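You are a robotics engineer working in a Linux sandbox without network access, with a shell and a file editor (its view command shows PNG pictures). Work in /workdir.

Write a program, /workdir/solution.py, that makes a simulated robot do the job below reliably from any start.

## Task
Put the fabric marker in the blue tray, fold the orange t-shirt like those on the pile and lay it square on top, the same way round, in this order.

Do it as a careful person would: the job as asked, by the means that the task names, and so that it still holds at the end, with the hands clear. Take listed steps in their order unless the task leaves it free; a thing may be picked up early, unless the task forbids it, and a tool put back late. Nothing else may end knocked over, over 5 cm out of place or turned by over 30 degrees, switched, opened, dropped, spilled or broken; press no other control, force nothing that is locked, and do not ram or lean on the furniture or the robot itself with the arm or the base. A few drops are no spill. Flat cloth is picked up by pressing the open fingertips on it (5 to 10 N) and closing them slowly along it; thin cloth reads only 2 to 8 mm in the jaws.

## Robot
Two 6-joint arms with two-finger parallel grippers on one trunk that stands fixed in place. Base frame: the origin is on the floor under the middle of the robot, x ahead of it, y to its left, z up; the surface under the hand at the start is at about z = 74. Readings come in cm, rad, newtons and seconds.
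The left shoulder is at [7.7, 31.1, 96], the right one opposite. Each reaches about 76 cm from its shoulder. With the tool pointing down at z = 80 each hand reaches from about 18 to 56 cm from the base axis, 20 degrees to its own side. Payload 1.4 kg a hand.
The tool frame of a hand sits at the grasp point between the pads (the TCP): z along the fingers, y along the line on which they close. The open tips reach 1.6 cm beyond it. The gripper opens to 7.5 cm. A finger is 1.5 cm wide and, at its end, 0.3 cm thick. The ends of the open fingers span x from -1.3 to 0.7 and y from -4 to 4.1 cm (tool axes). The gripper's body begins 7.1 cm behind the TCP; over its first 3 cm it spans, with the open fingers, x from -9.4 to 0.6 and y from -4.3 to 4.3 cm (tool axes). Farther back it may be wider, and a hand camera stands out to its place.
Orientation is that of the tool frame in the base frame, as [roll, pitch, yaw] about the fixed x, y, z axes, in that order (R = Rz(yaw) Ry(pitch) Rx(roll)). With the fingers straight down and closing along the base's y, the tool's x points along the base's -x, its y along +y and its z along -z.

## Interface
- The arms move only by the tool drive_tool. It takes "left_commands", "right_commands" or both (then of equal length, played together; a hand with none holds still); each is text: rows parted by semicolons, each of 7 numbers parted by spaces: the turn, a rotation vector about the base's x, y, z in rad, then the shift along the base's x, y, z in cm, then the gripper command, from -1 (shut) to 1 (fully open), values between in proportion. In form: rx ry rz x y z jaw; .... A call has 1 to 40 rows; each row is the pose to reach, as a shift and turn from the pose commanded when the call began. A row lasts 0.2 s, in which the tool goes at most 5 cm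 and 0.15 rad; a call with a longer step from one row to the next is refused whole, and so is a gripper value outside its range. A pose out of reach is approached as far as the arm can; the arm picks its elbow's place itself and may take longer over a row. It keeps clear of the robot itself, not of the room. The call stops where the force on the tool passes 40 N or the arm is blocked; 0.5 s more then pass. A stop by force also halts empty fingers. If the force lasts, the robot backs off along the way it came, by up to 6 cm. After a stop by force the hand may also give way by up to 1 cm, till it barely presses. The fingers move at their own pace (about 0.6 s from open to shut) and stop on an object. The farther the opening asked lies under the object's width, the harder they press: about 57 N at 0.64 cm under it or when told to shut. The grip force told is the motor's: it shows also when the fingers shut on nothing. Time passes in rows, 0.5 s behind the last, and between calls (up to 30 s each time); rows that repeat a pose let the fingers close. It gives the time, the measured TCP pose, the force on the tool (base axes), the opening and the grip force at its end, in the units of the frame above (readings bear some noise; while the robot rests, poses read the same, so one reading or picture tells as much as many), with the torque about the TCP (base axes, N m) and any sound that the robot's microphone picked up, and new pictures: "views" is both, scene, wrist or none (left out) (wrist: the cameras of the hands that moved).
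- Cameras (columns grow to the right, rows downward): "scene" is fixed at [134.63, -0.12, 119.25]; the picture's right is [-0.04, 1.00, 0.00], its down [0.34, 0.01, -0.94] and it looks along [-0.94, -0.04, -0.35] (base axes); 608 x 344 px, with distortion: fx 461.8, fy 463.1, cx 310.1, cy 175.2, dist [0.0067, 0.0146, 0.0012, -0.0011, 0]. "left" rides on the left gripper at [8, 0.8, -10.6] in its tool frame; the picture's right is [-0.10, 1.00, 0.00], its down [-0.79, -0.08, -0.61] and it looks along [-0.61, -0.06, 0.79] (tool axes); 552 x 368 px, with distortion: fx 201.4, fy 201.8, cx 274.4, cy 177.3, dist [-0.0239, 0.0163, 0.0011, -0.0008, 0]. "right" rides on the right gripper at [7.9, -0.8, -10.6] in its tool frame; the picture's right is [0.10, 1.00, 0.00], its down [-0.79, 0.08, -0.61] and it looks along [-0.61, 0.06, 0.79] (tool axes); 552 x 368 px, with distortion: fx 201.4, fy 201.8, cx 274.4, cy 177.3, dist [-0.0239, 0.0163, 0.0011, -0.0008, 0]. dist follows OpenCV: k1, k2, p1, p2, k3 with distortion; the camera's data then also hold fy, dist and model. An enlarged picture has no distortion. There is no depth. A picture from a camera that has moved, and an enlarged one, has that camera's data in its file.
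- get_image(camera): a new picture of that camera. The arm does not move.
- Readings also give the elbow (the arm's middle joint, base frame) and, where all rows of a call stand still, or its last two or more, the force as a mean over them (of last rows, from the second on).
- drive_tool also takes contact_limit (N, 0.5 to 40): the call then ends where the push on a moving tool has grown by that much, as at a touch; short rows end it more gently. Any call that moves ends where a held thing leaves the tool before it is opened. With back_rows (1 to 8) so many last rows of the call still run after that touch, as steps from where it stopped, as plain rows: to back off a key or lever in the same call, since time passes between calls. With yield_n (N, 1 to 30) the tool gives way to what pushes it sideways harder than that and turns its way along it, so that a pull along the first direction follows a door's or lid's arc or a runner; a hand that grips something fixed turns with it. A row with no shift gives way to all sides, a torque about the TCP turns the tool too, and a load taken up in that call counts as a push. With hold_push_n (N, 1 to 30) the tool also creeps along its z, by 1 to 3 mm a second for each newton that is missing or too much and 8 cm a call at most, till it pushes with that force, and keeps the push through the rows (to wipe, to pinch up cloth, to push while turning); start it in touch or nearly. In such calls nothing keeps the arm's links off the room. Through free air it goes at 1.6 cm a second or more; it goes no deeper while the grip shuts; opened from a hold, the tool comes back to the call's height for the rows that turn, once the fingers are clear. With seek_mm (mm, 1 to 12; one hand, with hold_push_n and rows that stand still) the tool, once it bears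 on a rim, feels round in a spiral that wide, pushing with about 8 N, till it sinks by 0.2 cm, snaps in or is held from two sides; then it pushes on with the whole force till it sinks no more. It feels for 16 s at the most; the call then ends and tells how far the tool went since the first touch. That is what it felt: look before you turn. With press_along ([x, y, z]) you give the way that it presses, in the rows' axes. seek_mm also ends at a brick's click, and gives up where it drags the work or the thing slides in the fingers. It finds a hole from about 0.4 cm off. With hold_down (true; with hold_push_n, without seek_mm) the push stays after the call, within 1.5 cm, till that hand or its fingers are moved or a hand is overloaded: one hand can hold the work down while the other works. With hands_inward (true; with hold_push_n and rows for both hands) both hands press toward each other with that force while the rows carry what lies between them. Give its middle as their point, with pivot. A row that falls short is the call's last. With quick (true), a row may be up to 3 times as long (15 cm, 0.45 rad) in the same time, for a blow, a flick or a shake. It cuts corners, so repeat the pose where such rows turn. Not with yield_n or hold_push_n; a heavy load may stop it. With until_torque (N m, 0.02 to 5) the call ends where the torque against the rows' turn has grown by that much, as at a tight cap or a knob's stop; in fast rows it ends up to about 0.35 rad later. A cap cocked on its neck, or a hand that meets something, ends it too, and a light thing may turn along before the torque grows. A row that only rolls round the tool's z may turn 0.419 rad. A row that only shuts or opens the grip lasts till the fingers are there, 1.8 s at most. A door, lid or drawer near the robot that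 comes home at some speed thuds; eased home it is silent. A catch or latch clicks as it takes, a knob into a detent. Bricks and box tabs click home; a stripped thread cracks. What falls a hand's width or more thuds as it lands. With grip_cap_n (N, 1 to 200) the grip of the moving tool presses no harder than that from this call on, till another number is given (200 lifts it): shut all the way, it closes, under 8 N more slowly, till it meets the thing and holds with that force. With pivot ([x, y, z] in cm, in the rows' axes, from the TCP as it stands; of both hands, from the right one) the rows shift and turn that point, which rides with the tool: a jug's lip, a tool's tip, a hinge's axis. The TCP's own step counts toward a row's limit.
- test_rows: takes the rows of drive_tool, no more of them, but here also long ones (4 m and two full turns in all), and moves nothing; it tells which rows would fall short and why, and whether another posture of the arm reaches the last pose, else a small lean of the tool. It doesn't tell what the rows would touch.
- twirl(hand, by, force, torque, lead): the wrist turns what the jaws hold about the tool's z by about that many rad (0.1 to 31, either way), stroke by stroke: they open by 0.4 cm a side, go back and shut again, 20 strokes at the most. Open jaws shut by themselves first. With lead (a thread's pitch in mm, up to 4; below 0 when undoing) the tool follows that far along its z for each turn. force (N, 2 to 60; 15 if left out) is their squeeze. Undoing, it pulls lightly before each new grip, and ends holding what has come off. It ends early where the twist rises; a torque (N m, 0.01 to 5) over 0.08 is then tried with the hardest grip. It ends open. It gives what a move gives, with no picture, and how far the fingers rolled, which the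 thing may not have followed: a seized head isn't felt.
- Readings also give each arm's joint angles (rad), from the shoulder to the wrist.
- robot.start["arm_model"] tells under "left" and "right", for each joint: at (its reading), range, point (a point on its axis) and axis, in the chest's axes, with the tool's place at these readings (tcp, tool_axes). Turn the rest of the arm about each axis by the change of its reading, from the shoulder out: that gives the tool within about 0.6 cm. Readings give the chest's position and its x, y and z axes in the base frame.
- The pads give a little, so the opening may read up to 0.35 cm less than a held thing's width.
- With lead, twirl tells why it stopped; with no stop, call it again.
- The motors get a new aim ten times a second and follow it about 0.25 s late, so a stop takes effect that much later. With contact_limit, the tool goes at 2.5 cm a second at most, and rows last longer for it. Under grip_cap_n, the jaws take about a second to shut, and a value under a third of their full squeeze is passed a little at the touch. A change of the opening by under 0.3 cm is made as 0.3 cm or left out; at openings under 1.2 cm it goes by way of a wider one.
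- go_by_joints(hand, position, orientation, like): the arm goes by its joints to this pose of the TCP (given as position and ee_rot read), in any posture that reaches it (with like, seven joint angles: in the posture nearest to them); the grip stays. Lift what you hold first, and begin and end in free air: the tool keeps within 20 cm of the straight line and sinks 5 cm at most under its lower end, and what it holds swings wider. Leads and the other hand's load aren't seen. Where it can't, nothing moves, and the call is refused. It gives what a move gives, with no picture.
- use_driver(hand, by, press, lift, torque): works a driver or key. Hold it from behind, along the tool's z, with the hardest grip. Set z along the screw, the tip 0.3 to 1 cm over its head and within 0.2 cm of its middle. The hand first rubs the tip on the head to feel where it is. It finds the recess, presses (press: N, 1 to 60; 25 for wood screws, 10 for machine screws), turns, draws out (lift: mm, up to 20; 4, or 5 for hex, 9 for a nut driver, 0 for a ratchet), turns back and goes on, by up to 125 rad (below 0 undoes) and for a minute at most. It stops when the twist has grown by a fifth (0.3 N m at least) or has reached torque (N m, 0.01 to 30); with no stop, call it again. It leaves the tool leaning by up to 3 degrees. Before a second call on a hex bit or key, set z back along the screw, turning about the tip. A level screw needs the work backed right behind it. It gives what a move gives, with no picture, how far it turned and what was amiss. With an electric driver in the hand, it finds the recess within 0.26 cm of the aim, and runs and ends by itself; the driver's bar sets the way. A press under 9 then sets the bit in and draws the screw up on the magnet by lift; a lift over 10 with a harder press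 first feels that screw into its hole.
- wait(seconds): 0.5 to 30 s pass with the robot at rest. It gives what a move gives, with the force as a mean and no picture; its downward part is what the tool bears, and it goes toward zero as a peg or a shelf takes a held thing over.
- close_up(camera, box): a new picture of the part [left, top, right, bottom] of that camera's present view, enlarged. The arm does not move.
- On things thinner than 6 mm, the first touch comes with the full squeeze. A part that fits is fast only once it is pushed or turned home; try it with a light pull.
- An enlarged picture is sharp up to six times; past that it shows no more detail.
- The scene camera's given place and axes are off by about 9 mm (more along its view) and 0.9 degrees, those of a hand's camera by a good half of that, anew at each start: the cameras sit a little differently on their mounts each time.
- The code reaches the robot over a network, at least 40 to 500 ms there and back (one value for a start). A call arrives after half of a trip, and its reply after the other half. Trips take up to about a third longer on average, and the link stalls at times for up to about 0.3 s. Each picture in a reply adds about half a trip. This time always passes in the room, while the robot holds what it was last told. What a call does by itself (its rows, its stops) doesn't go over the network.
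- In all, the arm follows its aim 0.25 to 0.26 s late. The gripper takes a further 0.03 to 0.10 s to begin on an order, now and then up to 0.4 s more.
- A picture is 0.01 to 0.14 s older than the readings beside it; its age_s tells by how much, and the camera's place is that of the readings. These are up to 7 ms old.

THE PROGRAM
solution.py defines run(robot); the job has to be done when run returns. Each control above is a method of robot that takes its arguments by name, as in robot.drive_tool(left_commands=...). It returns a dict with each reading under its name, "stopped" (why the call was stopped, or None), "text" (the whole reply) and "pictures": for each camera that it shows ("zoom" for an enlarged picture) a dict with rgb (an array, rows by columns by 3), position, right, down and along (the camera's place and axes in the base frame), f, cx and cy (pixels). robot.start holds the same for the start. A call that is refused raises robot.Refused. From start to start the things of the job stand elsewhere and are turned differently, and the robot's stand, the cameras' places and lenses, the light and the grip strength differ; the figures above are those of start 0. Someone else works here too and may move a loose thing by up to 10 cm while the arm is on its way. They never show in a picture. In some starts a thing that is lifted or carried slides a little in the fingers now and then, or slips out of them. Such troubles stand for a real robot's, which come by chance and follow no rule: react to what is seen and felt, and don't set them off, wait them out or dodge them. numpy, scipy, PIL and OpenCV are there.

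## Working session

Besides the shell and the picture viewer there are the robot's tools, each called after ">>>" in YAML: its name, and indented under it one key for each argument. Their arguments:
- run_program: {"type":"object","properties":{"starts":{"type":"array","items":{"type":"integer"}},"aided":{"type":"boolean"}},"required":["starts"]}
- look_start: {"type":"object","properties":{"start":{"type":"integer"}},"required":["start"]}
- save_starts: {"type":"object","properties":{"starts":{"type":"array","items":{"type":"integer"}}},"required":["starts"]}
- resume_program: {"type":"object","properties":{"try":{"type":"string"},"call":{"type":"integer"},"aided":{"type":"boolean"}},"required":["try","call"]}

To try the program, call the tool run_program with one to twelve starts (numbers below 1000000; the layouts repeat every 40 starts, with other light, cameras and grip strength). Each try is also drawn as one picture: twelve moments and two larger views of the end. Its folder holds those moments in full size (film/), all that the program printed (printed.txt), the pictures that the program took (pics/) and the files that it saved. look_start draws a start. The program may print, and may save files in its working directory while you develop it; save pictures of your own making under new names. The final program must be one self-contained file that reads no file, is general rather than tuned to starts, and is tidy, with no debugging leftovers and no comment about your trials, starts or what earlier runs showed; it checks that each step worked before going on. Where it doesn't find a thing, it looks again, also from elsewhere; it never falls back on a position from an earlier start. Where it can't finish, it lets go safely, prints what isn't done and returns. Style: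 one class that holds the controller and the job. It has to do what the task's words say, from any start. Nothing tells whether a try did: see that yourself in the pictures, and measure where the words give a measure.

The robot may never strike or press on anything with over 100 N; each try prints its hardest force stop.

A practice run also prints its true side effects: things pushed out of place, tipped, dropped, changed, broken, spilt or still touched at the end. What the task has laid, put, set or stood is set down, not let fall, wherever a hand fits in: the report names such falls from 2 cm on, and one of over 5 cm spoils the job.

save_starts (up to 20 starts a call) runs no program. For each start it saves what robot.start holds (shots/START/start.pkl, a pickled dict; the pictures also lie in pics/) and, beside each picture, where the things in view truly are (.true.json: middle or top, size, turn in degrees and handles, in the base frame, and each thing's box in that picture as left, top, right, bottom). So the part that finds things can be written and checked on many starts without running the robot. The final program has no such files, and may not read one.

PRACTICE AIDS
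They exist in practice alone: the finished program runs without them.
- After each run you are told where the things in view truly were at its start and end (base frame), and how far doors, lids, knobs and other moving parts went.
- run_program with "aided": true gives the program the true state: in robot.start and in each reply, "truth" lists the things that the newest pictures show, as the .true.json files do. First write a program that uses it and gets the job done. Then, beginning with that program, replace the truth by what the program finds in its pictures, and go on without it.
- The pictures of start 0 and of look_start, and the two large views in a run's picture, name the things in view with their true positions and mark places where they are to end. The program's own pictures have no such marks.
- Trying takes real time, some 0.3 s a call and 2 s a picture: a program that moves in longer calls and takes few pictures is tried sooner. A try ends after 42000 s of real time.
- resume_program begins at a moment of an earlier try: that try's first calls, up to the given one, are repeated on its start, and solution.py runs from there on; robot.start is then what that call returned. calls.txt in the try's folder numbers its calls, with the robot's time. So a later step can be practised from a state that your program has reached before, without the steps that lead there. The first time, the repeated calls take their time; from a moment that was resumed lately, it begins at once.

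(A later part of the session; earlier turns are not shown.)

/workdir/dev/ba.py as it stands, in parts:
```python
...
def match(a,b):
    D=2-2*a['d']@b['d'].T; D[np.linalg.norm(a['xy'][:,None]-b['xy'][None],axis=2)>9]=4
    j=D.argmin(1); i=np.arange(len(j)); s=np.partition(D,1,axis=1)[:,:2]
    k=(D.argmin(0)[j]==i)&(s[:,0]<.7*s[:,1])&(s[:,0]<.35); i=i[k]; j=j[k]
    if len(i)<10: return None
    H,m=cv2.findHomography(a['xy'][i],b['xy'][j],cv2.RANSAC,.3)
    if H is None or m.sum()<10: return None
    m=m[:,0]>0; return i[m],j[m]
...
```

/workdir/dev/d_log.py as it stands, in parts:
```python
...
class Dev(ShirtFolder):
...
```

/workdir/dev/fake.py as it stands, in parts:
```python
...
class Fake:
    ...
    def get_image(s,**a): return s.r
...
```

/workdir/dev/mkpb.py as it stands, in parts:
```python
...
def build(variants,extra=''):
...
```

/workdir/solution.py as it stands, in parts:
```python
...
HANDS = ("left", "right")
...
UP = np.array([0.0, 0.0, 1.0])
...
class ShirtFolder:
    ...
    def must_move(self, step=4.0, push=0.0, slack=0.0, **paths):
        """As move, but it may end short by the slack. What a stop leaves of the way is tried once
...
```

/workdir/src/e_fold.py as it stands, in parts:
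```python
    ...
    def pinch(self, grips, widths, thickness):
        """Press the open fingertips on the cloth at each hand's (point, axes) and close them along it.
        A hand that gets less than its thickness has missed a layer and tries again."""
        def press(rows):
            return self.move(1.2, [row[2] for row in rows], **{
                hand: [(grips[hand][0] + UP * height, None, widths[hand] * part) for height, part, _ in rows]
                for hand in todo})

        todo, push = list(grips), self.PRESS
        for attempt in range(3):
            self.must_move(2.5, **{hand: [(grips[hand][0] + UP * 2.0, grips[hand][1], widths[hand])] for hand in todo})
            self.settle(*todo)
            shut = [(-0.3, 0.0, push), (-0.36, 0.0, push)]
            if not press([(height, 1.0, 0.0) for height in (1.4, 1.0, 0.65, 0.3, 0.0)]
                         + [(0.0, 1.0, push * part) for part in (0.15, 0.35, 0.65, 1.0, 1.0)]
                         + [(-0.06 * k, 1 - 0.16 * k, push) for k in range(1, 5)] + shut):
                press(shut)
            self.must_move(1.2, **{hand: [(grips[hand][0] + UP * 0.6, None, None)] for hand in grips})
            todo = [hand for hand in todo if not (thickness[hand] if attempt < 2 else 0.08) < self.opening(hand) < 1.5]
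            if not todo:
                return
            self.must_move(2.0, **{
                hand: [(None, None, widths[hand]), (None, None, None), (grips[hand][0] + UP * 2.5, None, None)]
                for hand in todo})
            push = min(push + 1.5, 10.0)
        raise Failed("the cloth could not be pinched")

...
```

```bash
cd /workdir/dev; export OMP_NUM_THREADS=1 OPENBLAS_NUM_THREADS=1; cat > retry.py <<'EOF'
import glob,sys,re
for d in sorted(sum([glob.glob('/workdir/runs/'+a+'*') for a in sys.argv[1:]],[])):
    L=[l.split() for l in open(d+'/calls.txt') if l.split() and l.split()[0].isdigit()]
    s=''.join({'drive_tool':'d','get_image':'g','close_up':'c','test_rows':'t'}.get(l[3],'?') for l in L); T=[float(l[1]) for l in L]
    m=list(re.finditer('gdggc(d+)g',s))[-1]; a,b=m.span(1)
    m2=list(re.finditer('t(d+)g',s))[-1]; c,e=m2.span(1)
    print(d.split('/')[-1],'side',e-c,' '.join('%4.1f'%(T[i]-T[i-1]) for i in range(c,e-7)),'| strip',b-a,' '.join('%4.1f'%(T[i]-T[i-1]) for i in range(a,b-7)))
EOF
python3 retry.py 062 066 068 070; timeout 500 python3 strips.py 070
```

```text
062_start277 side 16  2.9  0.9  9.6  1.7  1.6  0.9  9.5  1.7  1.5 | strip 11  4.3  1.7  6.5  1.7
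062_start278 side 12  3.1  1.0  9.8  1.8  1.7 | strip 11  4.6  1.5  9.9  1.8
062_start279 side 12  2.9  1.0  9.8  1.7  1.6 | strip 11  4.4  2.0  4.5  1.8
062_start280 side 12  3.1  1.0  9.7  1.9  1.9 | strip 11  4.7  1.9  9.7  1.9
062_start281 side 12  2.8  0.8  9.2  1.7  1.6 | strip 11  4.3  1.8  9.5  1.6
062_start282 side 16  2.9  0.9 14.5  1.7  1.8  0.9  5.8  1.7  1.9 | strip 11  4.4  1.7  9.6  1.7
062_start283 side 16  3.0  1.0 10.3  1.8  1.7  0.9  9.3  1.8  1.6 | strip 11  4.5  1.5  9.5  1.8
062_start284 side 16  2.9  0.7  9.0  1.6  1.6  0.8  8.8  2.2  1.3 | strip 11  4.2  1.8  9.1  1.7
062_start285 side 12  2.8  0.8 14.0  1.8  1.6 | strip 15  4.3  1.2 10.0  1.7  1.8  0.8  4.5  1.6
062_start286 side 12  2.9  0.9  9.6  1.8  1.6 | strip 11  4.4  1.9  9.5  1.7
062_start287 side 16  3.0  0.9 13.6  1.7  2.0  0.9  9.5  1.7  1.5 | strip 11  4.4  1.3  9.7  2.3
062_start288 side 12  3.0  1.0 10.8  1.8  1.7 | strip 11  4.5  1.7  9.9  1.8
066_start289 side 12  2.8  0.8  9.5  1.7  1.4 | strip 11  4.1  1.4  4.3  1.6
066_start290 side 12  3.1  1.0 10.1  1.9  1.6 | strip 11  4.5  1.5 10.0  2.0
066_start291 side 12  2.9  0.8  9.7  1.7  1.6 | strip 11  4.2  1.2 10.5  1.6
066_start292 side 12  2.8  0.7  9.2  1.5  1.5 | strip 11  4.2  1.8  9.9  1.6
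066_start293 side 12  2.9  0.9 10.9  1.7  1.5 | strip 11  4.3  1.4  9.6  1.8
066_start294 side 12  2.9  0.9 14.4  1.7  1.4 | strip 11  4.3  1.9  5.1  1.7
066_start295 side 12  2.9  0.9  9.2  1.6  1.5 | strip 11  4.2  1.9  9.5  1.7
066_start296 side 16  3.2  1.1  9.6  1.9  1.7  1.1  9.1  1.8  2.0 | strip 11  4.6  1.5  9.7  1.8
066_start297 side 12  2.8  0.9  9.5  1.8  1.4 | strip 11  4.2  2.1  9.9  2.2
066_start298 side 12  2.9  0.8  9.4  1.6  1.4 | strip 11  4.2  1.2  9.9  1.6
066_start299 side 12  2.9  0.9  9.0  1.8  1.4 | strip 11  4.3  1.6  9.7  1.6
066_start300 side 12  2.8  0.8 18.8  1.6  1.4 | strip 11  4.2  1.4  9.6  1.6
068_start301 side 12  2.9  0.8  9.5  1.6  1.4 | strip 11  4.2  1.4  5.1  1.6
068_start302 side 12  3.1  0.9  9.7  1.7  1.6 | strip 11  4.4  1.8  9.7  2.3
068_start303 side 12  2.8  0.8  9.6  1.6  1.4 | strip 11  4.2  1.9  9.2  1.6
068_start304 side 12  2.8  0.8 15.4  1.6  1.4 | strip 11  4.2  1.8  9.7  1.6
068_start305 side 12  3.3  1.1 10.0  2.0  1.8 | strip 11  4.8  2.0  9.9  2.0
068_start306 side 12  3.0  1.1 10.0  2.0  1.7 | strip 11  4.6  1.8  9.6  1.8
068_start307 side 12  2.9  0.8  9.5  1.7  1.4 | strip 11  4.2  1.9  9.8  1.6
068_start308 side 12  3.1  1.0  9.8  2.1  1.7 | strip 11  4.6  2.0 18.8  1.8
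068_start309 side 16  3.0  0.8 10.1  1.7  2.2  1.0  9.5  1.7  1.5 | strip 11  4.3  1.2  5.2  1.7
068_start310 side 12  3.0  1.0  9.1  2.0  1.5 | strip 11  4.5  1.5  5.4  1.7
068_start311 side 12  2.9  0.9 10.1  1.7  1.5 | strip 11  4.3  1.5  9.6  2.2
068_start312 side 12  2.9  0.7  9.8  1.6  1.4 | strip 11  4.2  1.6  9.5  1.6
070_start313 side 12  2.8  0.8 10.1  1.6  1.4 | strip 11  4.2  1.8  9.7  1.6
070_start314 side 12  2.9  0.8  9.2  1.7  1.4 | strip 11  4.3  1.2  9.9  1.7
070_start315 side 12  3.1  1.1 14.6  1.9  1.7 | strip 11  4.7  1.9 10.0  2.0
070_start316 side 12  2.8  0.8  9.0  1.6  1.5 | strip 11  4.3  1.9  5.2  1.6
070_start317 side 12  3.0  0.9  4.0  1.7  1.8 | strip 11  4.4  1.7 10.1  1.7
070_start318 side 16  2.9  0.9 14.7  1.7  1.6  0.9  5.4  1.7  1.5 | strip 11  4.4  1.7 14.4  1.7
070_start319 side 12  2.9  0.9 18.9  1.7  1.6 | strip 11  4.3  1.9 14.3  1.7
070_start320 side 12  2.9  0.9  9.1  1.6  1.6 | strip 11  4.3  2.0  9.6  1.8
070_start321 side 12  3.0  1.0 14.1  1.8  1.7 | strip 11  4.4  2.0  5.3  1.8
070_start322 side 12  3.1  1.1 10.1  2.0  1.9 | strip 11  4.7  2.1  5.5  2.1
070_start323 side 12  2.9  0.7 10.2  2.0  1.4 | strip 15  4.1  1.6 14.5  1.6  1.5  0.8  9.5  1.6
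070_start324 side 16  3.1  1.1 10.0  1.9  1.9  1.1  9.8  1.9  1.7 | strip 15  4.7  1.9  4.8  1.9  1.9  1.1  5.2  1.9
070_start313 w17.5 R[-8.2 -8.2 -8.  -8.6 -8.6 -8.6 -8.5 -7.5] L[9.6 9.  8.2 8.2 8.7 8.5 8.5 7.4]
070_start314 w17.2 R[-8.  -8.  -8.1 -8.4 -8.6 -8.6 -8.  -7.8] L[9.  8.6 7.5 7.3 8.4 8.4 8.5 7.4]
070_start315 w17.6 R[-8.2 -8.3 -8.4 -8.7 -8.7 -8.8 -8.4 -7.3] L[9.8 9.  8.4 8.7 8.6 8.6 8.5 7.2]
070_start316 w17.1 R[-8.6 -8.5 -8.5 -8.4 -8.4 -8.3 -8.2 -7.8] L[9.6 8.6 8.3 8.2 8.4 8.3 8.2 7.2]
070_start317 w17.7 R[-7.9 -8.2 -8.4 -8.7 -8.8 -8.8 -8.6 -7.3] L[9.1 9.1 8.  7.9 8.6 8.7 8.7 8.4]
070_start318 w18.2 R[-10.   -9.8  -9.1  -8.5  -8.9  -8.9  -8.6  -7.6] L[10.5 10.   9.1  8.8  8.6  8.8  8.5  8.5]
070_start319 w17.8 R[-7.8 -8.  -8.4 -8.7 -8.9 -8.8 -8.5 -7.7] L[9.6 8.8 8.2 8.  8.8 8.7 8.7 8.6]
070_start320 w17.2 R[-8.  -7.9 -8.  -8.5 -8.6 -8.5 -8.  -7.6] L[9.2 8.2 7.9 7.8 8.4 8.5 8.5 7.3]
070_start321 w16.6 R[-8.  -7.9 -8.1 -8.1 -8.3 -8.2 -7.9 -7.9] L[8.3 8.2 8.  7.8 8.2 8.  8.3 7.9]
070_start322 w17.2 R[-8.1 -8.4 -8.5 -8.6 -8.4 -8.4 -8.3 -8.2] L[8.8 8.4 8.3 8.  8.4 8.6 8.3 7.1]
070_start323 w18.0 R[-8.8 -8.9 -9.  -8.9 -8.8 -8.6 -7.6 -5.3] L[10.9  9.7  9.   8.5  8.9  8.6  8.3  8.1]
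070_start324 w17.4 R[-8.1 -8.2 -8.7 -8.8 -8.8 -8.5 -8.1 -7.9] L[9.4 8.6 8.3 8.3 8.6 8.5 8.5 7.7]
```

View /workdir/pics/a.png

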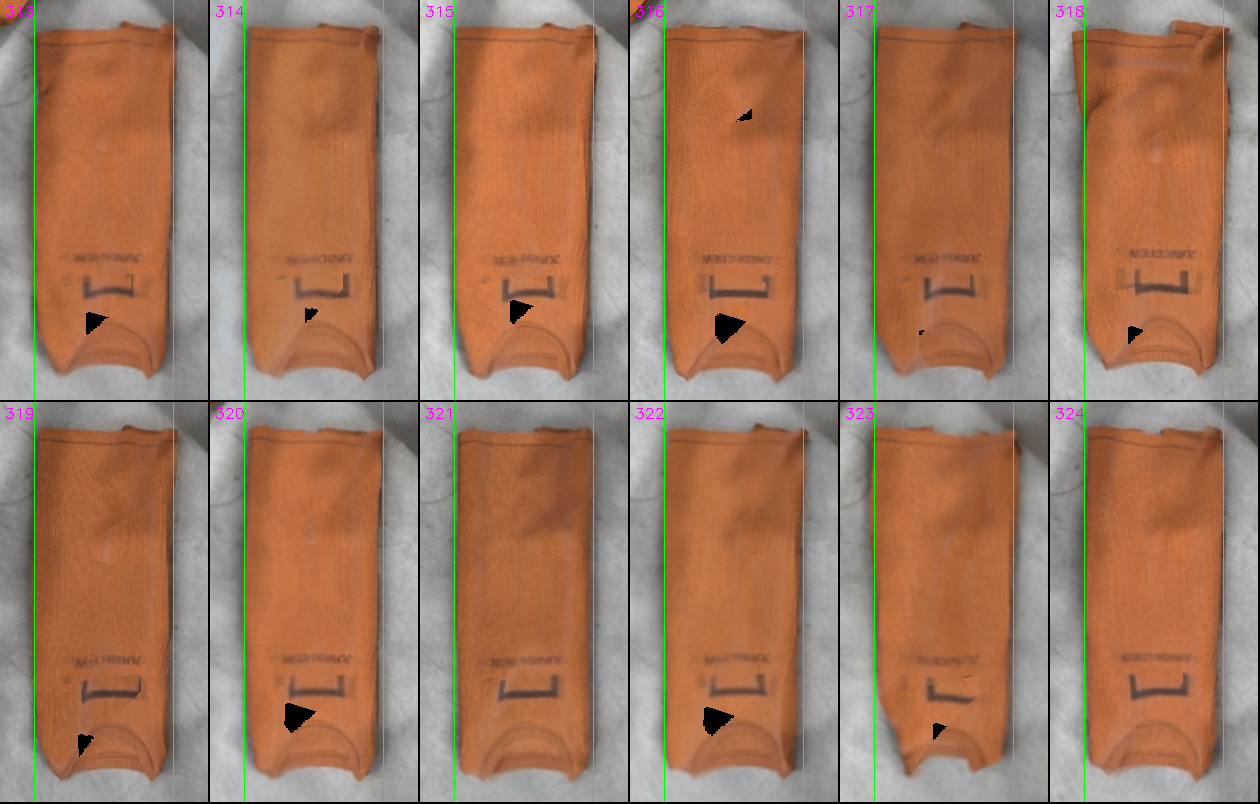

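```bash
cd /workdir/dev; cat d_log.py; cat hang.py; ls ../src; python3 - <<'EOF'
import cv2,numpy as np
fs=['323/film/09_172s','323/film/10_200s','324/film/09_204s','324/film/10_231s','317/film/09_154s','317/film/10_198s']
I=[cv2.imread('/workdir/runs/070_start'+f+'.png') for f in fs]; print(I[0].shape)
cv2.imwrite('/workdir/pics/b.png',np.vstack([np.hstack(I[i:i+2]) for i in (0,2,4)]))
EOF
```

```text
# ================= development wrapper =================
import pickle,time,traceback
np.set_printoptions(precision=2,suppress=True,linewidth=220)
class Dev(ShirtFolder):
    def say(s,*a): print(*a,file=s.out)
    def move(s,step,push,**paths):
        import sys
        f=sys._getframe(1); names=[]
        while f and len(names)<2:
            if f.f_code.co_name not in('must_move','move','carry') or 0: names.append(f.f_code.co_name+':%d'%f.f_lineno)
            f=f.f_back
        ok=super().move(step,push,**paths); r=s.last
        o='%s t=%.1f real=%.0f'%(names[0],r['t'],time.time()-s.t0)
        for h in paths:
            p,R=s.true_pose(h); g=s.goal[h]
            o+=' | %s %s d%s a%.0f w%.2f Fz%.0f'%(h[0],p.round(1),(p-g[0]).round(1),np.degrees(np.linalg.norm(turn_vector(R@g[1].T))),s.opening(h),r[h+'_force'][2])
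        if not ok: o+=' STOP '+str(r['stopped'])[:40]+'..'+str(r['stopped'])[-260:]+str([k[:5]+str(v) for k,v in r.items() if 'reach' in k])
        for k in r:
            if 'sound' in k: o+=' [%s: %s]'%(k,r[k])
        s.say(' '.join(o.split())); return ok
    def carry(s,poses):
        try: super().carry(poses)
        finally:
            s.n+=1
            if 'strip' in s.keep and 'truth' in s.robot.start:
                s.keep.setdefault('track',[]).append((s.robot.get_image(camera='scene')['truth'],[s.true_pose(h) for h in HANDS]))
            if s.n in SHOTS:
                c=(s.goal['left'][0]+s.goal['right'][0])/2
                s.keep.setdefault('shots',{})[s.n]=s.scene_view(around(c,SHOTS[s.n]),(TABLE,c[2]+4))
    def note(s,name,x):
        s.say('  >',name,x if not isinstance(x,dict) else {k:(np.round(v,2).tolist()) for k,v in x.items() if np.size(v)<5}); return x
    def search(s,name,find,views=None): return s.note(name,super().search(name,find,views))
    def plan_hold(s,*a):
        h=super().plan_hold(*a); s.say('  > hold',a[0],h and np.round(h,2)); return h
    def look_at_strip(s):
        st=super().look_at_strip(); s.keep['strip']=st; s.keep['stripviews']=s.keep['looks'][-2:]; s.truth('strip')
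        s.say('  > edges',[(u,round(float(st['v'][abs(st['u']-u)<.5].min()),1),round(float(st['v'][abs(st['u']-u)<.5].max()),1)) for u in (2,10,21,30,38) if (abs(st['u']-u)<.5).any()]); return st
    def look_at_pile(s):
        v=super().look_at_pile(); s.keep['final']=v; s.truth('final'); return v
    def truth(s,name):
        if 'truth' in s.robot.start:
            s.keep['truth '+name]=s.robot.get_image(camera='scene')['truth']
    def sight(s,v):
        r=super().sight(v); s.say('  > sight',v['camera'],r and '%.1f'%v['surprise']); return r
    def look(s,h):
        v=super().look(h); s.keep.setdefault('looks',[]).append(v); return v
    def scene_view(s,*a):
        v=super().scene_view(*a); s.keep.setdefault('zooms',[]).append(v); return v
    def survey(s):
        v=super().survey(); s.keep['survey']=v; return v
SHOTS={3:24,6:14,7:17}
def run(robot):
    j=Dev(robot); j.out=open('out.txt','w',buffering=1); j.t0=time.time(); j.n=0; j.keep={}
    k=which(robot); j.__dict__.update(VAR.get(k,{})); j.say('layout',k,VAR.get(k))
    try: (WORK(j) if 'WORK' in globals() else j.run())
    except Exception: j.say(traceback.format_exc()[-900:])
    j.out.close()
    pickle.dump({a:b for a,b in j.__dict__.items() if a not in('robot','sift','out','last','map_views')},open('state.pkl','wb'))
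"""hang.py run... : hanging shirt rectified, and final top view with the pile's outline"""
import sys,pickle,cv2,numpy as np,re; sys.path.insert(0,'/workdir/dev')
from off import S
def load(r):
    j=S.ShirtFolder.__new__(S.ShirtFolder); j.__dict__.update(pickle.load(open(f'/workdir/runs/{r}/state.pkl','rb'))); j.sift=cv2.SIFT_create(contrastThreshold=0.012,edgeThreshold=8); return j
def plane(j,v,o,a,b,ra,rb,sc):
    A,B=np.meshgrid(np.arange(*ra,1/sc),np.arange(*rb,1/sc),indexing='ij'); return j.sample(v,o+A[...,None]*a+B[...,None]*b)[0].astype(np.uint8)
if __name__=='__main__':
  rows=[]
  for r in sys.argv[1:]:
    j=load(r); p=j.pile; t=S.unit(p['angle']); n=S.unit(p['angle']+np.pi/2); sc=11; Z=j.keep['zooms']
    im=plane(j,Z[-3],p['middle']+t*(p['length']/2+.9+j.P['start']),-S.UP,n,(-28,4),(-16,16),sc)
    for y in(-9.45,0,9.45): cv2.line(im,(int((16+y)*sc),0),(int((16+y)*sc),400),(0,255,0),1)
    cv2.line(im,(0,28*sc),(400,28*sc),(0,255,0),1)
    ims=[im]
    for v in j.keep['final']:
        im=plane(j,v,p['middle']+S.UP*1.2+t*.5,t,n,(-16,16),(-16,16),sc); cv2.rectangle(im,(int((16-9.45)*sc),int((16-11.45)*sc)),(int((16+9.45)*sc),int((16+11.45)*sc)),(0,255,0),1); ims.append(im)
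    im=np.hstack(ims); cv2.putText(im,r,(4,16),0,.5,(255,255,0),1); rows.append(im)
  cv2.imwrite('/workdir/pics/a.png',np.vstack(rows)[...,::-1])
a_base.py
b_see.py
c_find.py
d_marker.py
e_fold.py
f_run.py
(400, 640, 3)
```

View /workdir/pics/b.png

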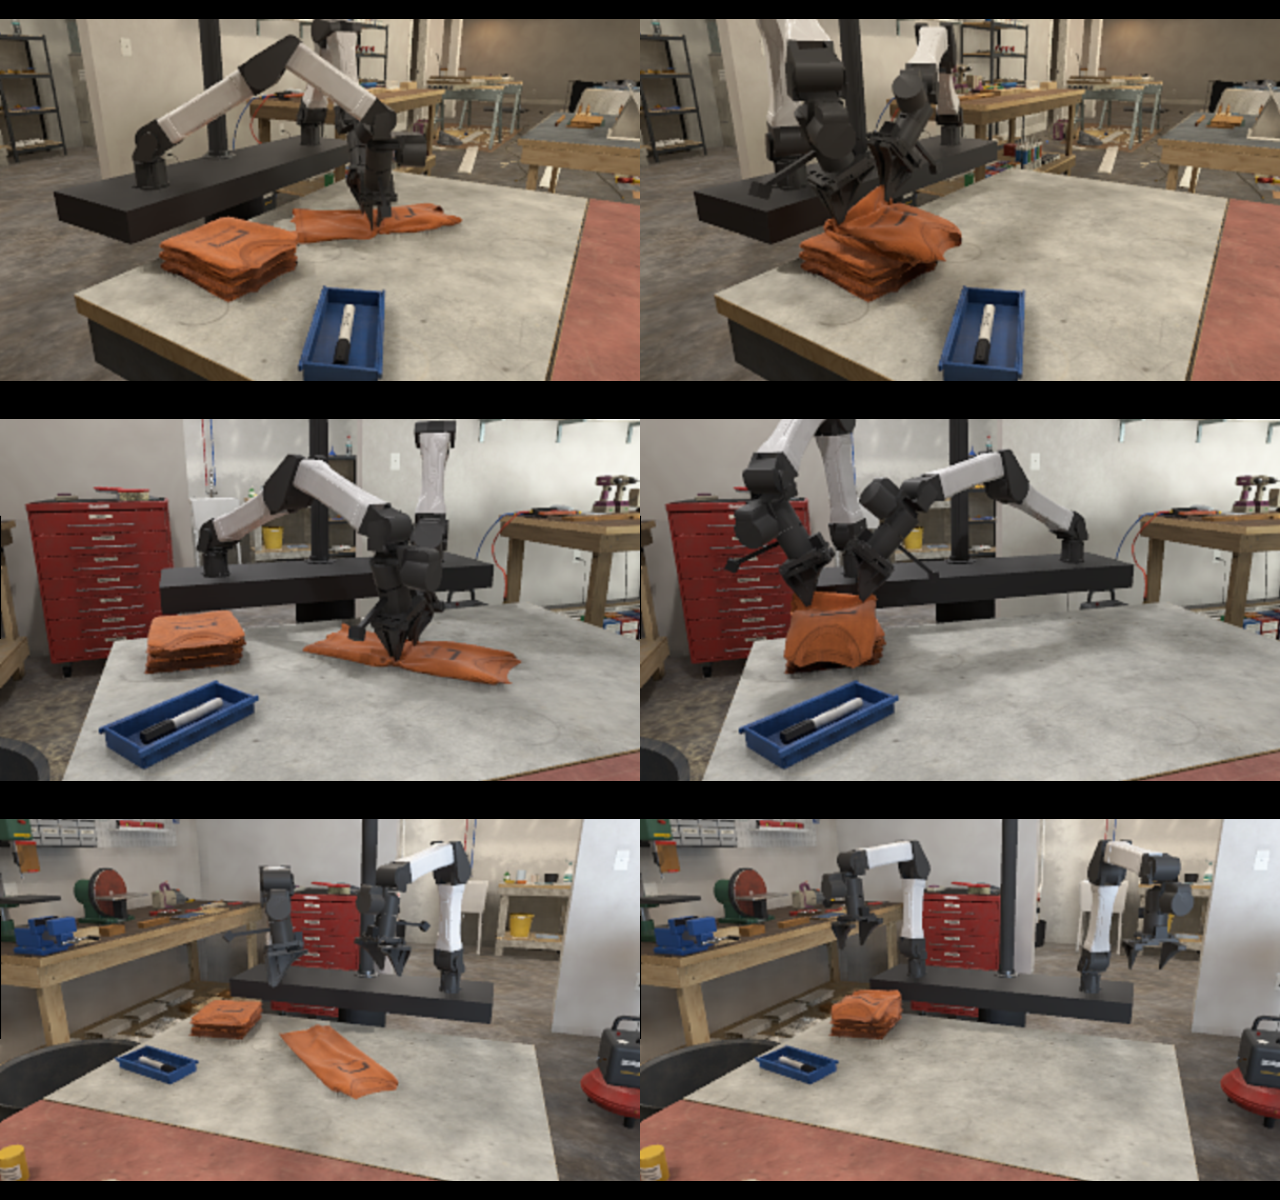

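```bash
cd /workdir; ls runs | cut -d_ -f1 | sort | uniq -c | tail -22 | tr '\n' ' '; echo; for f in $(ls runs/05[0-9]*/out.txt runs/06*/out.txt 2>/dev/null); do python3 - $f <<'EOF'
import sys,re
f=sys.argv[1]; t=open(f).read()
if '> edges' not in t: sys.exit()
t2=t.split('> edges')[-1]; L=[l for l in t2.split('\n') if l.startswith('pinch') or l.startswith('fold_onto') or l.startswith('press')]
W=[(l.split(':')[0][:2],re.findall(r' w([\d.]+)',l)) for l in L]
print(f.split('/')[1],' '.join(n+':'+'/'.join(w) for n,w in W[2:] if w and float(w[0])<1.5)[:150])
EOF
done
```

```text
      2 041       2 042       2 043       2 044      12 046      12 047      12 049      12 050       3 051       2 052      12 053       1 055      12 056      12 058      12 060      12 061      12 062       1 064       1 065      12 066      12 068      12 070 
050_start122 pr:0.53/0.61 pi:0.52/0.61 fo:0.52/0.55 fo:0.51/0.55 fo:0.51/0.55 fo:0.52/0.55
050_start123 pr:0.53/0.51 pi:0.53/0.51 fo:0.53/0.51 fo:0.51/0.48 fo:0.51/0.48 fo:0.51/0.48
050_start127 pr:0.61/0.51 pi:0.61/0.51 fo:0.61/0.48 fo:0.54/0.45 fo:0.54/0.45 fo:0.54/0.45
050_start134 pr:0.81/0.85 pi:0.78/0.82 fo:0.76/0.55 fo:0.49/0.53 fo:0.49/0.53 fo:0.49/0.53
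050_start135 pr:0.49/0.64 pi:0.46/0.61 fo:0.46/0.61 fo:0.46/0.61 fo:0.43/0.46 fo:0.46/0.46
050_start137 pr:0.86/0.74 pi:0.78/0.74 fo:0.74/0.70 fo:0.74/0.66 fo:0.43/0.66 fo:0.43/0.66
050_start145 pr:0.60/0.73 pi:0.59/0.70 fo:0.58/0.68 fo:0.56/0.67 fo:0.55/0.67 fo:0.55/0.68
050_start146 pr:0.51/0.78 pi:0.51/0.78 fo:0.51/0.75 fo:0.48/0.75 fo:0.48/0.72 fo:0.48/0.72
050_start151 pr:0.59/0.86 pi:0.58/0.54 fo:0.58/0.54 fo:0.50/0.53 fo:0.50/0.53 fo:0.50/0.53
050_start157 pr:0.83/0.72 pi:0.50/0.68 fo:0.50/0.68 fo:0.50/0.68 fo:0.50/0.68 fo:0.50/0.68
050_start203 pr:0.53/0.53 pi:0.53/0.53 fo:0.53/0.49 fo:0.49/0.49 fo:0.43/0.49 fo:0.43/0.49
050_start243 pr:0.76/0.66 pi:0.76/0.66 fo:0.76/0.63 fo:0.73/0.40 fo:0.73/0.36 fo:0.73/0.36
060_start160 pr:0.70/0.48 pi:0.69/0.48 fo:0.69/0.48 fo:0.66/0.48 fo:0.64/0.46 fo:0.64/0.46
060_start169 pr:0.82/0.78 pi:0.74/0.51 fo:0.74/0.51 fo:0.47/0.51 fo:0.47/0.51 fo:0.47/0.51
060_start175 pr:0.78/0.84 pi:0.78/0.51 fo:0.75/0.51 fo:0.75/0.48 fo:0.75/0.48 fo:0.75/0.48
060_start248 pr:0.70/0.78 pi:0.70/0.70 fo:0.70/0.70 fo:0.67/0.70 fo:0.67/0.70 fo:0.67/0.70
060_start252 pr:0.54/0.62 pi:0.54/0.62 fo:0.54/0.62 fo:0.51/0.62 fo:0.51/0.62 fo:0.51/0.62
060_start253 pr:0.72/0.79 pi:0.68/0.76 fo:0.68/0.74 fo:0.68/0.74 fo:0.68/0.72 fo:0.68/0.76
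060_start261 pr:0.59/0.58 pi:0.58/0.58 fo:0.58/0.56 fo:0.53/0.54 fo:0.53/0.49 fo:0.53/0.49
060_start262 pr:0.73/0.69 pi:0.70/0.68 fo:0.70/0.66 fo:0.68/0.65 fo:0.68/0.65 fo:0.68/0.66
060_start266 pr:0.81/0.60 pi:0.78/0.60 fo:0.78/0.57 fo:0.75/0.48 fo:0.75/0.48 fo:0.75/0.48
060_start269 pr:0.51/0.66 pi:0.48/0.66 fo:0.48/0.66 fo:0.46/0.64 fo:0.46/0.64 fo:0.46/0.64
060_start273 pr:0.67/0.59 pi:0.63/0.57 fo:0.63/0.55 fo:0.63/0.55 fo:0.63/0.55 fo:0.63/0.55
060_start276 pr:0.77/0.87 pi:0.71/0.53 fo:0.44/0.53 fo:0.42/0.51 fo:0.41/0.49 fo:0.41/0.51
061_start123 pr:0.53/0.57 pi:0.53/0.57 fo:0.51/0.57 fo:0.48/0.55 fo:0.48/0.55 fo:0.48/0.55
061_start135 pr:0.87/0.75 pi:0.84/0.75 fo:0.81/0.72 fo:0.49/0.72 fo:0.49/0.70 fo:0.49/0.70
061_start137 pr:0.59/0.78 pi:0.59/0.78 fo:0.59/0.74 fo:0.55/0.74 fo:0.55/0.74 fo:0.55/0.74
061_start145 pr:0.61/0.66 pi:0.59/0.65 fo:0.58/0.64 fo:0.55/0.62 fo:0.55/0.61 fo:0.55/0.61
061_start200 pr:0.57/0.54 pi:0.54/0.54 fo:0.54/0.51 fo:0.51/0.51 fo:0.51/0.51 fo:0.51/0.51
061_start203 pr:0.49/0.56 pi:0.49/0.56 fo:0.49/0.56 fo:0.49/0.56 fo:0.49/0.53 fo:0.49/0.53
061_start205 pr:0.88/0.56 pi:0.50/0.56 fo:0.48/0.54 fo:0.48/0.52 fo:0.48/0.50 fo:0.48/0.50
061_start207 pr:0.52/0.49 pi:0.51/0.49 fo:0.51/0.49 fo:0.49/0.45 fo:0.49/0.45 fo:0.49/0.45
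061_start209 pr:0.80/0.64 pi:0.76/0.64 fo:0.76/0.64 fo:0.72/0.64 fo:0.72/0.60 fo:0.72/0.60
061_start211 pr:0.56/0.76 pi:0.56/0.73 fo:0.56/0.73 fo:0.50/0.73 fo:0.50/0.70 fo:0.50/0.73
061_start217 pr:0.57/0.83 pi:0.55/0.78 fo:0.55/0.48 fo:0.55/0.45 fo:0.53/0.43 fo:0.53/0.43
061_start243 pr:0.46/0.46 pi:0.46/0.46 fo:0.46/0.46 fo:0.43/0.46 fo:0.43/0.46 fo:0.43/0.46
```

```bash
cd /workdir; cat > /tmp/probe.py <<'EOF'
def run(robot):
    s=robot.start
    for k in s:
        if k not in('pictures','text','arm_model','truth'): print(k,s[k])
    robot.get_image(camera='left'); robot.get_image(camera='right')
EOF
cp /tmp/probe.py solution.py
```

```text
(no output)
```

>>> resume_program:
  try: "070_start324"
  call: 77

```text
start 324: the program ran to its end; ended at 208 s after 2 calls; force stops 0; side effects: crew tee is still touched; picture: runs/072_start324/film.png
truly, at the start (base frame, cm): fabric marker middle [40.2, 27.3, 74.8], turned -10.0 degrees; blue tray top [61.3, -39.5, 74.4], turned -55.0 degrees; orange t-shirt middle [42.8, 1.0, 74.2], its own corners (two of the hem, then the upper outer ends) [[18.5, 16.0, 74.2], [20.9, -17.2, 74.2], [56.0, -23.3, 74.3], [52.5, 27.0, 74.3]], the middle of its top edge [63.1, 2.5, 74.2], 100% lying open; folded orange t-shirt middle [29.1, -36.6, 79.2], turned -90.0 degrees; folded orange t-shirt middle [29.2, -36.5, 77.1], turned -89.0 degrees; folded orange t-shirt middle [29.6, -37.3, 75.0], turned -91.0 degrees; blue tray middle [61.3, -39.5, 75.5], turned -55.0 degrees
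truly, at the end (base frame, cm): fabric marker middle [60.5, -39.5, 75.2], turned -53.0 degrees; blue tray top [61.3, -39.5, 74.4], turned -55.0 degrees; orange t-shirt middle [45.2, 4.8, 74.8], its own corners (two of the hem, then the upper outer ends) [[29.4, -8.7, 74.2], [32.4, -11.6, 74.2], [45.9, 15.7, 74.1], [56.0, 8.3, 74.9]], the middle of its top edge [58.0, 17.8, 74.2], 45% lying open; folded orange t-shirt middle [29.1, -36.6, 79.2], turned -90.0 degrees; folded orange t-shirt middle [29.2, -36.5, 77.1], turned -89.0 degrees; folded orange t-shirt middle [29.6, -37.3, 75.0], turned -91.0 degrees; blue tray middle [61.3, -39.5, 75.5], turned -55.0 degrees
stopped None
t 206.2
left_position [40.1, 7.34, 76.8]
left_ee_rot [3.103, 0.705, 2.287]
left_force [0.6, 0.6, -0.4]
left_torque [-0.03, -0.03, 0.07]
left_grip_width 0.49
left_grasp_force 54.4
left_joint angles [0.546, 0.513, 0.0, 2.281, -0.344, 1.41, -0.236]
left_elbow [18.81, 22.22, 118.99]
right_position [47.74, -0.37, 77.18]
right_ee_rot [3.117, 0.455, -1.035]
right_force [2.5, 1.5, 0.1]
right_torque [-0.04, 0.03, 0.03]
right_grip_width 0.42
right_grasp_force 55.1
right_joint angles [0.552, 1.206, 0.0, 0.763, 1.192, 1.115, -1.566]
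right_elbow [28.71, -15.99, 105.39]
left joints allow a turn about the tool's z of [1.745, -2.269]
right joints allow a turn about the tool's z of [0.349, -0.349]
chest position [0.0, -0.0, 96.0]
chest axes [[1.0, 0.0, 0.0], [0.0, 1.0, 0.0], [0.0, 0.0, 1.0]]
```

>>> resume_program:
  try: "070_start323"
  call: 73

```text
start 323: the program ran to its end; ended at 174 s after 2 calls; force stops 0; side effects: crew tee is still touched; picture: runs/073_start323/film.png
truly, at the start (base frame, cm): fabric marker middle [37.6, 32.4, 74.8], turned 11.0 degrees; blue tray top [60.4, -40.7, 74.4], turned -66.0 degrees; orange t-shirt middle [42.8, 1.0, 74.2], its own corners (two of the hem, then the upper outer ends) [[18.5, 16.0, 74.2], [20.9, -17.2, 74.2], [56.0, -23.3, 74.3], [52.5, 27.0, 74.3]], the middle of its top edge [63.1, 2.5, 74.2], 100% lying open; folded orange t-shirt middle [30.8, -32.2, 79.2], turned -92.0 degrees; folded orange t-shirt middle [30.7, -32.3, 77.1], turned -91.0 degrees; folded orange t-shirt middle [31.2, -33.1, 75.0], turned -93.0 degrees
truly, at the end (base frame, cm): fabric marker middle [60.2, -41.0, 75.2], turned -66.0 degrees; blue tray top [60.4, -40.7, 74.4], turned -66.0 degrees; orange t-shirt middle [43.3, 4.0, 75.1], its own corners (two of the hem, then the upper outer ends) [[25.0, -6.3, 74.2], [31.6, -14.1, 74.2], [47.1, 10.8, 74.1], [53.2, 8.7, 74.7]], the middle of its top edge [56.9, 15.2, 74.2], 45% lying open; folded orange t-shirt middle [30.8, -32.2, 79.2], turned -92.0 degrees; folded orange t-shirt middle [30.7, -32.3, 77.1], turned -91.0 degrees; folded orange t-shirt middle [31.2, -33.1, 75.0], turned -93.0 degrees; blue tray middle [60.4, -40.7, 75.5], turned -66.0 degrees
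stopped None
t 173.9
left_position [38.79, 8.41, 74.86]
left_ee_rot [-3.134, 0.562, 2.26]
left_force [-0.1, 0.1, -1.6]
left_torque [0.01, -0.07, -0.01]
left_grip_width 0.41
left_grasp_force 35.8
left_joint angles [0.534, 0.565, 0.0, 2.204, -0.161, 1.382, -0.297]
left_elbow [19.9, 21.81, 118.3]
right_position [45.32, -1.62, 76.69]
right_ee_rot [3.117, 0.43, -1.064]
right_force [-1.6, -2.3, -0.4]
right_torque [0.01, 0.01, 0.05]
right_grip_width 0.46
right_grasp_force 47.0
right_joint angles [0.565, 1.044, 0.0, 1.101, 0.997, 1.14, -1.518]
right_elbow [26.99, -16.71, 109.31]
left joints allow a turn about the tool's z of [1.745, -2.443]
right joints allow a turn about the tool's z of [3.665, -0.524]
chest position [-0.0, -0.01, 95.99]
chest axes [[1.0, 0.0, 0.0], [0.0, 1.0, 0.0], [0.0, 0.0, 1.0]]
```

```bash
cd /workdir; cp dev/final_066.py solution.py
```

```text
(no output)
```

```bash
cd /workdir; cmp solution.py dev/final_066.py && echo same; python3 - <<'EOF'
import glob,re,collections
H=collections.Counter()
for f in sorted(glob.glob('/workdir/runs/*/out.txt')):
    t=open(f).read()
    if '> edges' not in t: continue
    t2=t.split('> edges')[-1]; L=[l for l in t2.split('\n') if re.match('pinch|fold_onto|press|fold_',l)]
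    W=[(l.split(':')[0][:2],[float(x) for x in re.findall(r' w([\d.]+)',l)]) for l in L]
    W=[(n,w) for n,w in W if w and min(w)<1.5]
    if not W: continue
    P=[w for n,w in W if n=='pi']
    if P:
        for x in P[0]: H[round(x*20)/20]+=1
    if min(min(w) for n,w in W)<0.41 or (P and min(P[0])<0.45):
        print(f.split('/')[3],' '.join(n+':'+'/'.join('%.2f'%x for x in w) for n,w in W)[:190])
print(sorted(H.items()))
EOF
```

```text
same
015_start9 pi:0.53/0.35 pi:0.53/0.35 fo:0.53/0.32 fo:0.53/0.32 fo:0.53/0.32
019_start0 pi:0.63/0.43 pi:0.63/0.40 fo:0.63/0.40 fo:0.49/0.40 fo:0.49/0.36 fo:0.49/0.36
019_start18 pi:0.46/0.30 pi:0.44/0.30 pi:0.41 pi:0.44/0.41 pi:0.46 pi:0.44/0.46 fo:0.44/0.46 fo:0.44/0.46 fo:0.44/0.46 fo:0.44/0.46
019_start19 pi:0.30/0.36 pi:0.29/0.36 pi:0.40/0.59 pi:0.40/0.57 pi:0.40 pi:0.38/0.57 pi:0.44 pi:0.42/0.57 fo:0.42/0.55 fo:0.42/0.51 fo:0.42/0.51 fo:0.42/0.51
020_start23 pr:0.36/0.30 pi:0.36/0.28 pr:0.66 pi:0.36/0.60 fo:0.36/0.60 fo:0.36/0.56 fo:0.36/0.56 fo:0.36/0.56
020_start26 pr:1.20/0.85 pi:1.20/0.47 fo:0.00/0.47
020_start30 pr:0.52/0.47 pi:0.47/0.40 fo:0.47/0.40 fo:0.45/0.40 fo:0.43/0.38 fo:0.43/0.38
020_start31 pr:0.36/0.53 pi:0.36/0.53 fo:0.36/0.53 fo:0.34/0.53 fo:0.34/0.53 fo:0.34/0.53
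020_start32 pr:0.62/0.43 pi:0.62/0.43 fo:0.59/0.43 fo:0.51/0.39 fo:0.47/0.39 fo:0.47/0.39
020_start36 pr:0.32/0.57 pi:0.32/0.57 pr:0.36 pi:0.36/0.57 fo:0.36/0.55 fo:0.36/0.53 fo:0.36/0.53 fo:0.36/0.53Traceback (most recent call last):
  File "<stdin>", line 7, in <module>
ValueError: could not convert string to float: '..'
```

```bash
cd /workdir; python3 - <<'EOF'
import glob,re,collections
H=collections.Counter()
for f in sorted(glob.glob('/workdir/runs/*/out.txt')):
    if f.split('/')[3]<'021': continue
    t=open(f).read()
    if '> edges' not in t: continue
    t2=t.split('> edges')[-1]; L=[l for l in t2.split('\n') if re.match('pinch|fold_onto|press|fold_',l)]
    W=[(l.split(':')[0][:2],[float(x) for x in re.findall(r' w(\d\.\d+)',l)]) for l in L]
    W=[(n,w) for n,w in W if w and min(w)<1.5]
    if not W: continue
    P=[w for n,w in W if n=='pi']
    if P:
        for x in P[0]: H[round(x*20)/20]+=1
    if min(min(w) for n,w in W)<0.40 or (P and min(P[0])<0.45):
        print(f.split('/')[3],' '.join(n+':'+'/'.join('%.2f'%x for x in w) for n,w in W)[:170])
print(sorted(H.items()))
EOF
grep -n "pinch(" src/*.py; ls -la dev/final_0*.py; grep -n "self.pinch(grips" dev/final_0*.py
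```

```text
021_start3 pr:0.36/0.78 pi:0.36/0.75 fo:0.36/0.75 fo:0.35/0.74 fo:0.35/0.74 fo:0.35/0.73 fo:0.35/0.73
039_start200 pr:0.43/0.57 pi:0.43/0.57 fo:0.43/0.54 fo:0.41/0.54 fo:0.41/0.54 fo:0.41/0.54
039_start202 pr:0.76/0.84 pi:0.43/0.51 fo:0.43/0.51 fo:0.41/0.51 fo:0.38/0.49 fo:0.38/0.49
039_start205 pr:0.46/0.50 pi:0.44/0.50 fo:0.44/0.48 fo:0.42/0.48 fo:0.42/0.48 fo:0.42/0.48
046_start221 pr:0.73/0.70 pi:0.70/0.62 fo:0.70/0.42 fo:0.70/0.42 fo:0.70/0.39 fo:0.70/0.39
049_start135 pr:0.46/0.61 pi:0.43/0.61 fo:0.43/0.58 fo:0.41/0.58 fo:0.41/0.58 fo:0.41/0.58
049_start145 pr:0.46/0.61 pi:0.44/0.53 fo:0.44/0.53 fo:0.42/0.52 fo:0.42/0.50 fo:0.42/0.50
050_start243 pr:0.76/0.66 pi:0.76/0.66 fo:0.76/0.63 fo:0.73/0.40 fo:0.73/0.36 fo:0.73/0.36
[(0.35, 1), (0.45, 11), (0.5, 45), (0.55, 52), (0.6, 41), (0.65, 17), (0.7, 29), (0.75, 28), (0.8, 25), (0.85, 5)]
src/e_fold.py:13:    def pinch(self, grips, widths, thickness):
src/e_fold.py:79:        self.pinch({hand: (points[hand], axes[hand]) for hand in HANDS}, widths, {"left": 0.08, "right": 0.27})
src/e_fold.py:168:        self.pinch(grips, dict.fromkeys(HANDS, width), dict.fromkeys(HANDS, 0.42))
-rw-r--r-- 1 agent agent 76897 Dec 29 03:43 dev/final_027.py
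-rw-r--r-- 1 agent agent 76921 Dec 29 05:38 dev/final_035.py
-rw-r--r-- 1 agent agent 78190 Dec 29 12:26 dev/final_047.py
-rw-r--r-- 1 agent agent 78717 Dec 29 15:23 dev/final_053.py
-rw-r--r-- 1 agent agent 80320 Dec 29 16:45 dev/final_056.py
-rw-r--r-- 1 agent agent 80321 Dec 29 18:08 dev/final_058.py
-rw-r--r-- 1 agent agent 80411 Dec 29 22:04 dev/final_062.py
-rw-r--r-- 1 agent agent 80494 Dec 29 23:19 dev/final_066.py
dev/final_027.py:1290:        self.pinch(grips, dict.fromkeys(HANDS, width), dict.fromkeys(HANDS, 0.42))
dev/final_035.py:1290:        self.pinch(grips, dict.fromkeys(HANDS, width), dict.fromkeys(HANDS, 0.42))
dev/final_047.py:1305:        self.pinch(grips, dict.fromkeys(HANDS, width), dict.fromkeys(HANDS, 0.42))
dev/final_053.py:1312:        self.pinch(grips, dict.fromkeys(HANDS, width), dict.fromkeys(HANDS, 0.42))
dev/final_056.py:1342:        self.pinch(grips, dict.fromkeys(HANDS, width), dict.fromkeys(HANDS, 0.42))
dev/final_058.py:1342:        self.pinch(grips, dict.fromkeys(HANDS, width), dict.fromkeys(HANDS, 0.42))
dev/final_062.py:1344:        self.pinch(grips, dict.fromkeys(HANDS, width), dict.fromkeys(HANDS, 0.42))
dev/final_066.py:1345:        self.pinch(grips, dict.fromkeys(HANDS, width), dict.fromkeys(HANDS, 0.42))
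```

```bash
cd /workdir; cp -r src /tmp/src_066; cp -r src dev/src_066; python3 - <<'EOF'
p='src/e_fold.py'; s=open(p).read()
a='''            self.must_move(2.0, **{
                hand: [(None, None, widths[hand]), (None, None, None), (grips[hand][0] + UP * 2.5, None, None)]
                for hand in todo})
'''
b='''            # Opened while they press, the fingers spread out again what they have gathered.
            press([(0.0, 0.0, push * part) for part in (0.0, 0.3, 0.6)]
                  + [(0.0, part, push * 0.6) for part in (0.35, 0.7, 1.0, 1.0)])
            self.must_move(2.0, **{
                hand: [(None, None, widths[hand]), (grips[hand][0] + UP * 2.5, None, None)] for hand in todo})
'''
assert s.count(a)==1; s=s.replace(a,b)
a='dict.fromkeys(HANDS, 0.42)'; assert s.count(a)==1; s=s.replace(a,'dict.fromkeys(HANDS, 0.38)')
open(p,'w').write(s)
EOF
cd dev; cat > b74.py <<'EOF'
from mkpb import build
extra='''
SHOTS={7:16,8:16,9:16}
class Once(dict):
    def __getitem__(s,h):
        if h==s.force: s.force=None; return 1.49
        return dict.__getitem__(s,h)
def _pinch(s,grips,widths,thickness):
    t=Once(thickness); t.force=s.__dict__.get('FS' if 'strip' in s.keep else 'FH')
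    return ShirtFolder.pinch(s,grips,widths,t)
Dev.pinch=_pinch
'''
build({323:{},324:{},317:{},318:{},301:{'FS':'left'},304:{'FS':'right'},306:{'FS':'right'},310:{'FH':'right'}},extra)
EOF
python3 b74.py; python3 -c "import ast;ast.parse(open('/workdir/solution.py').read())"
```

```text
(no output)
```

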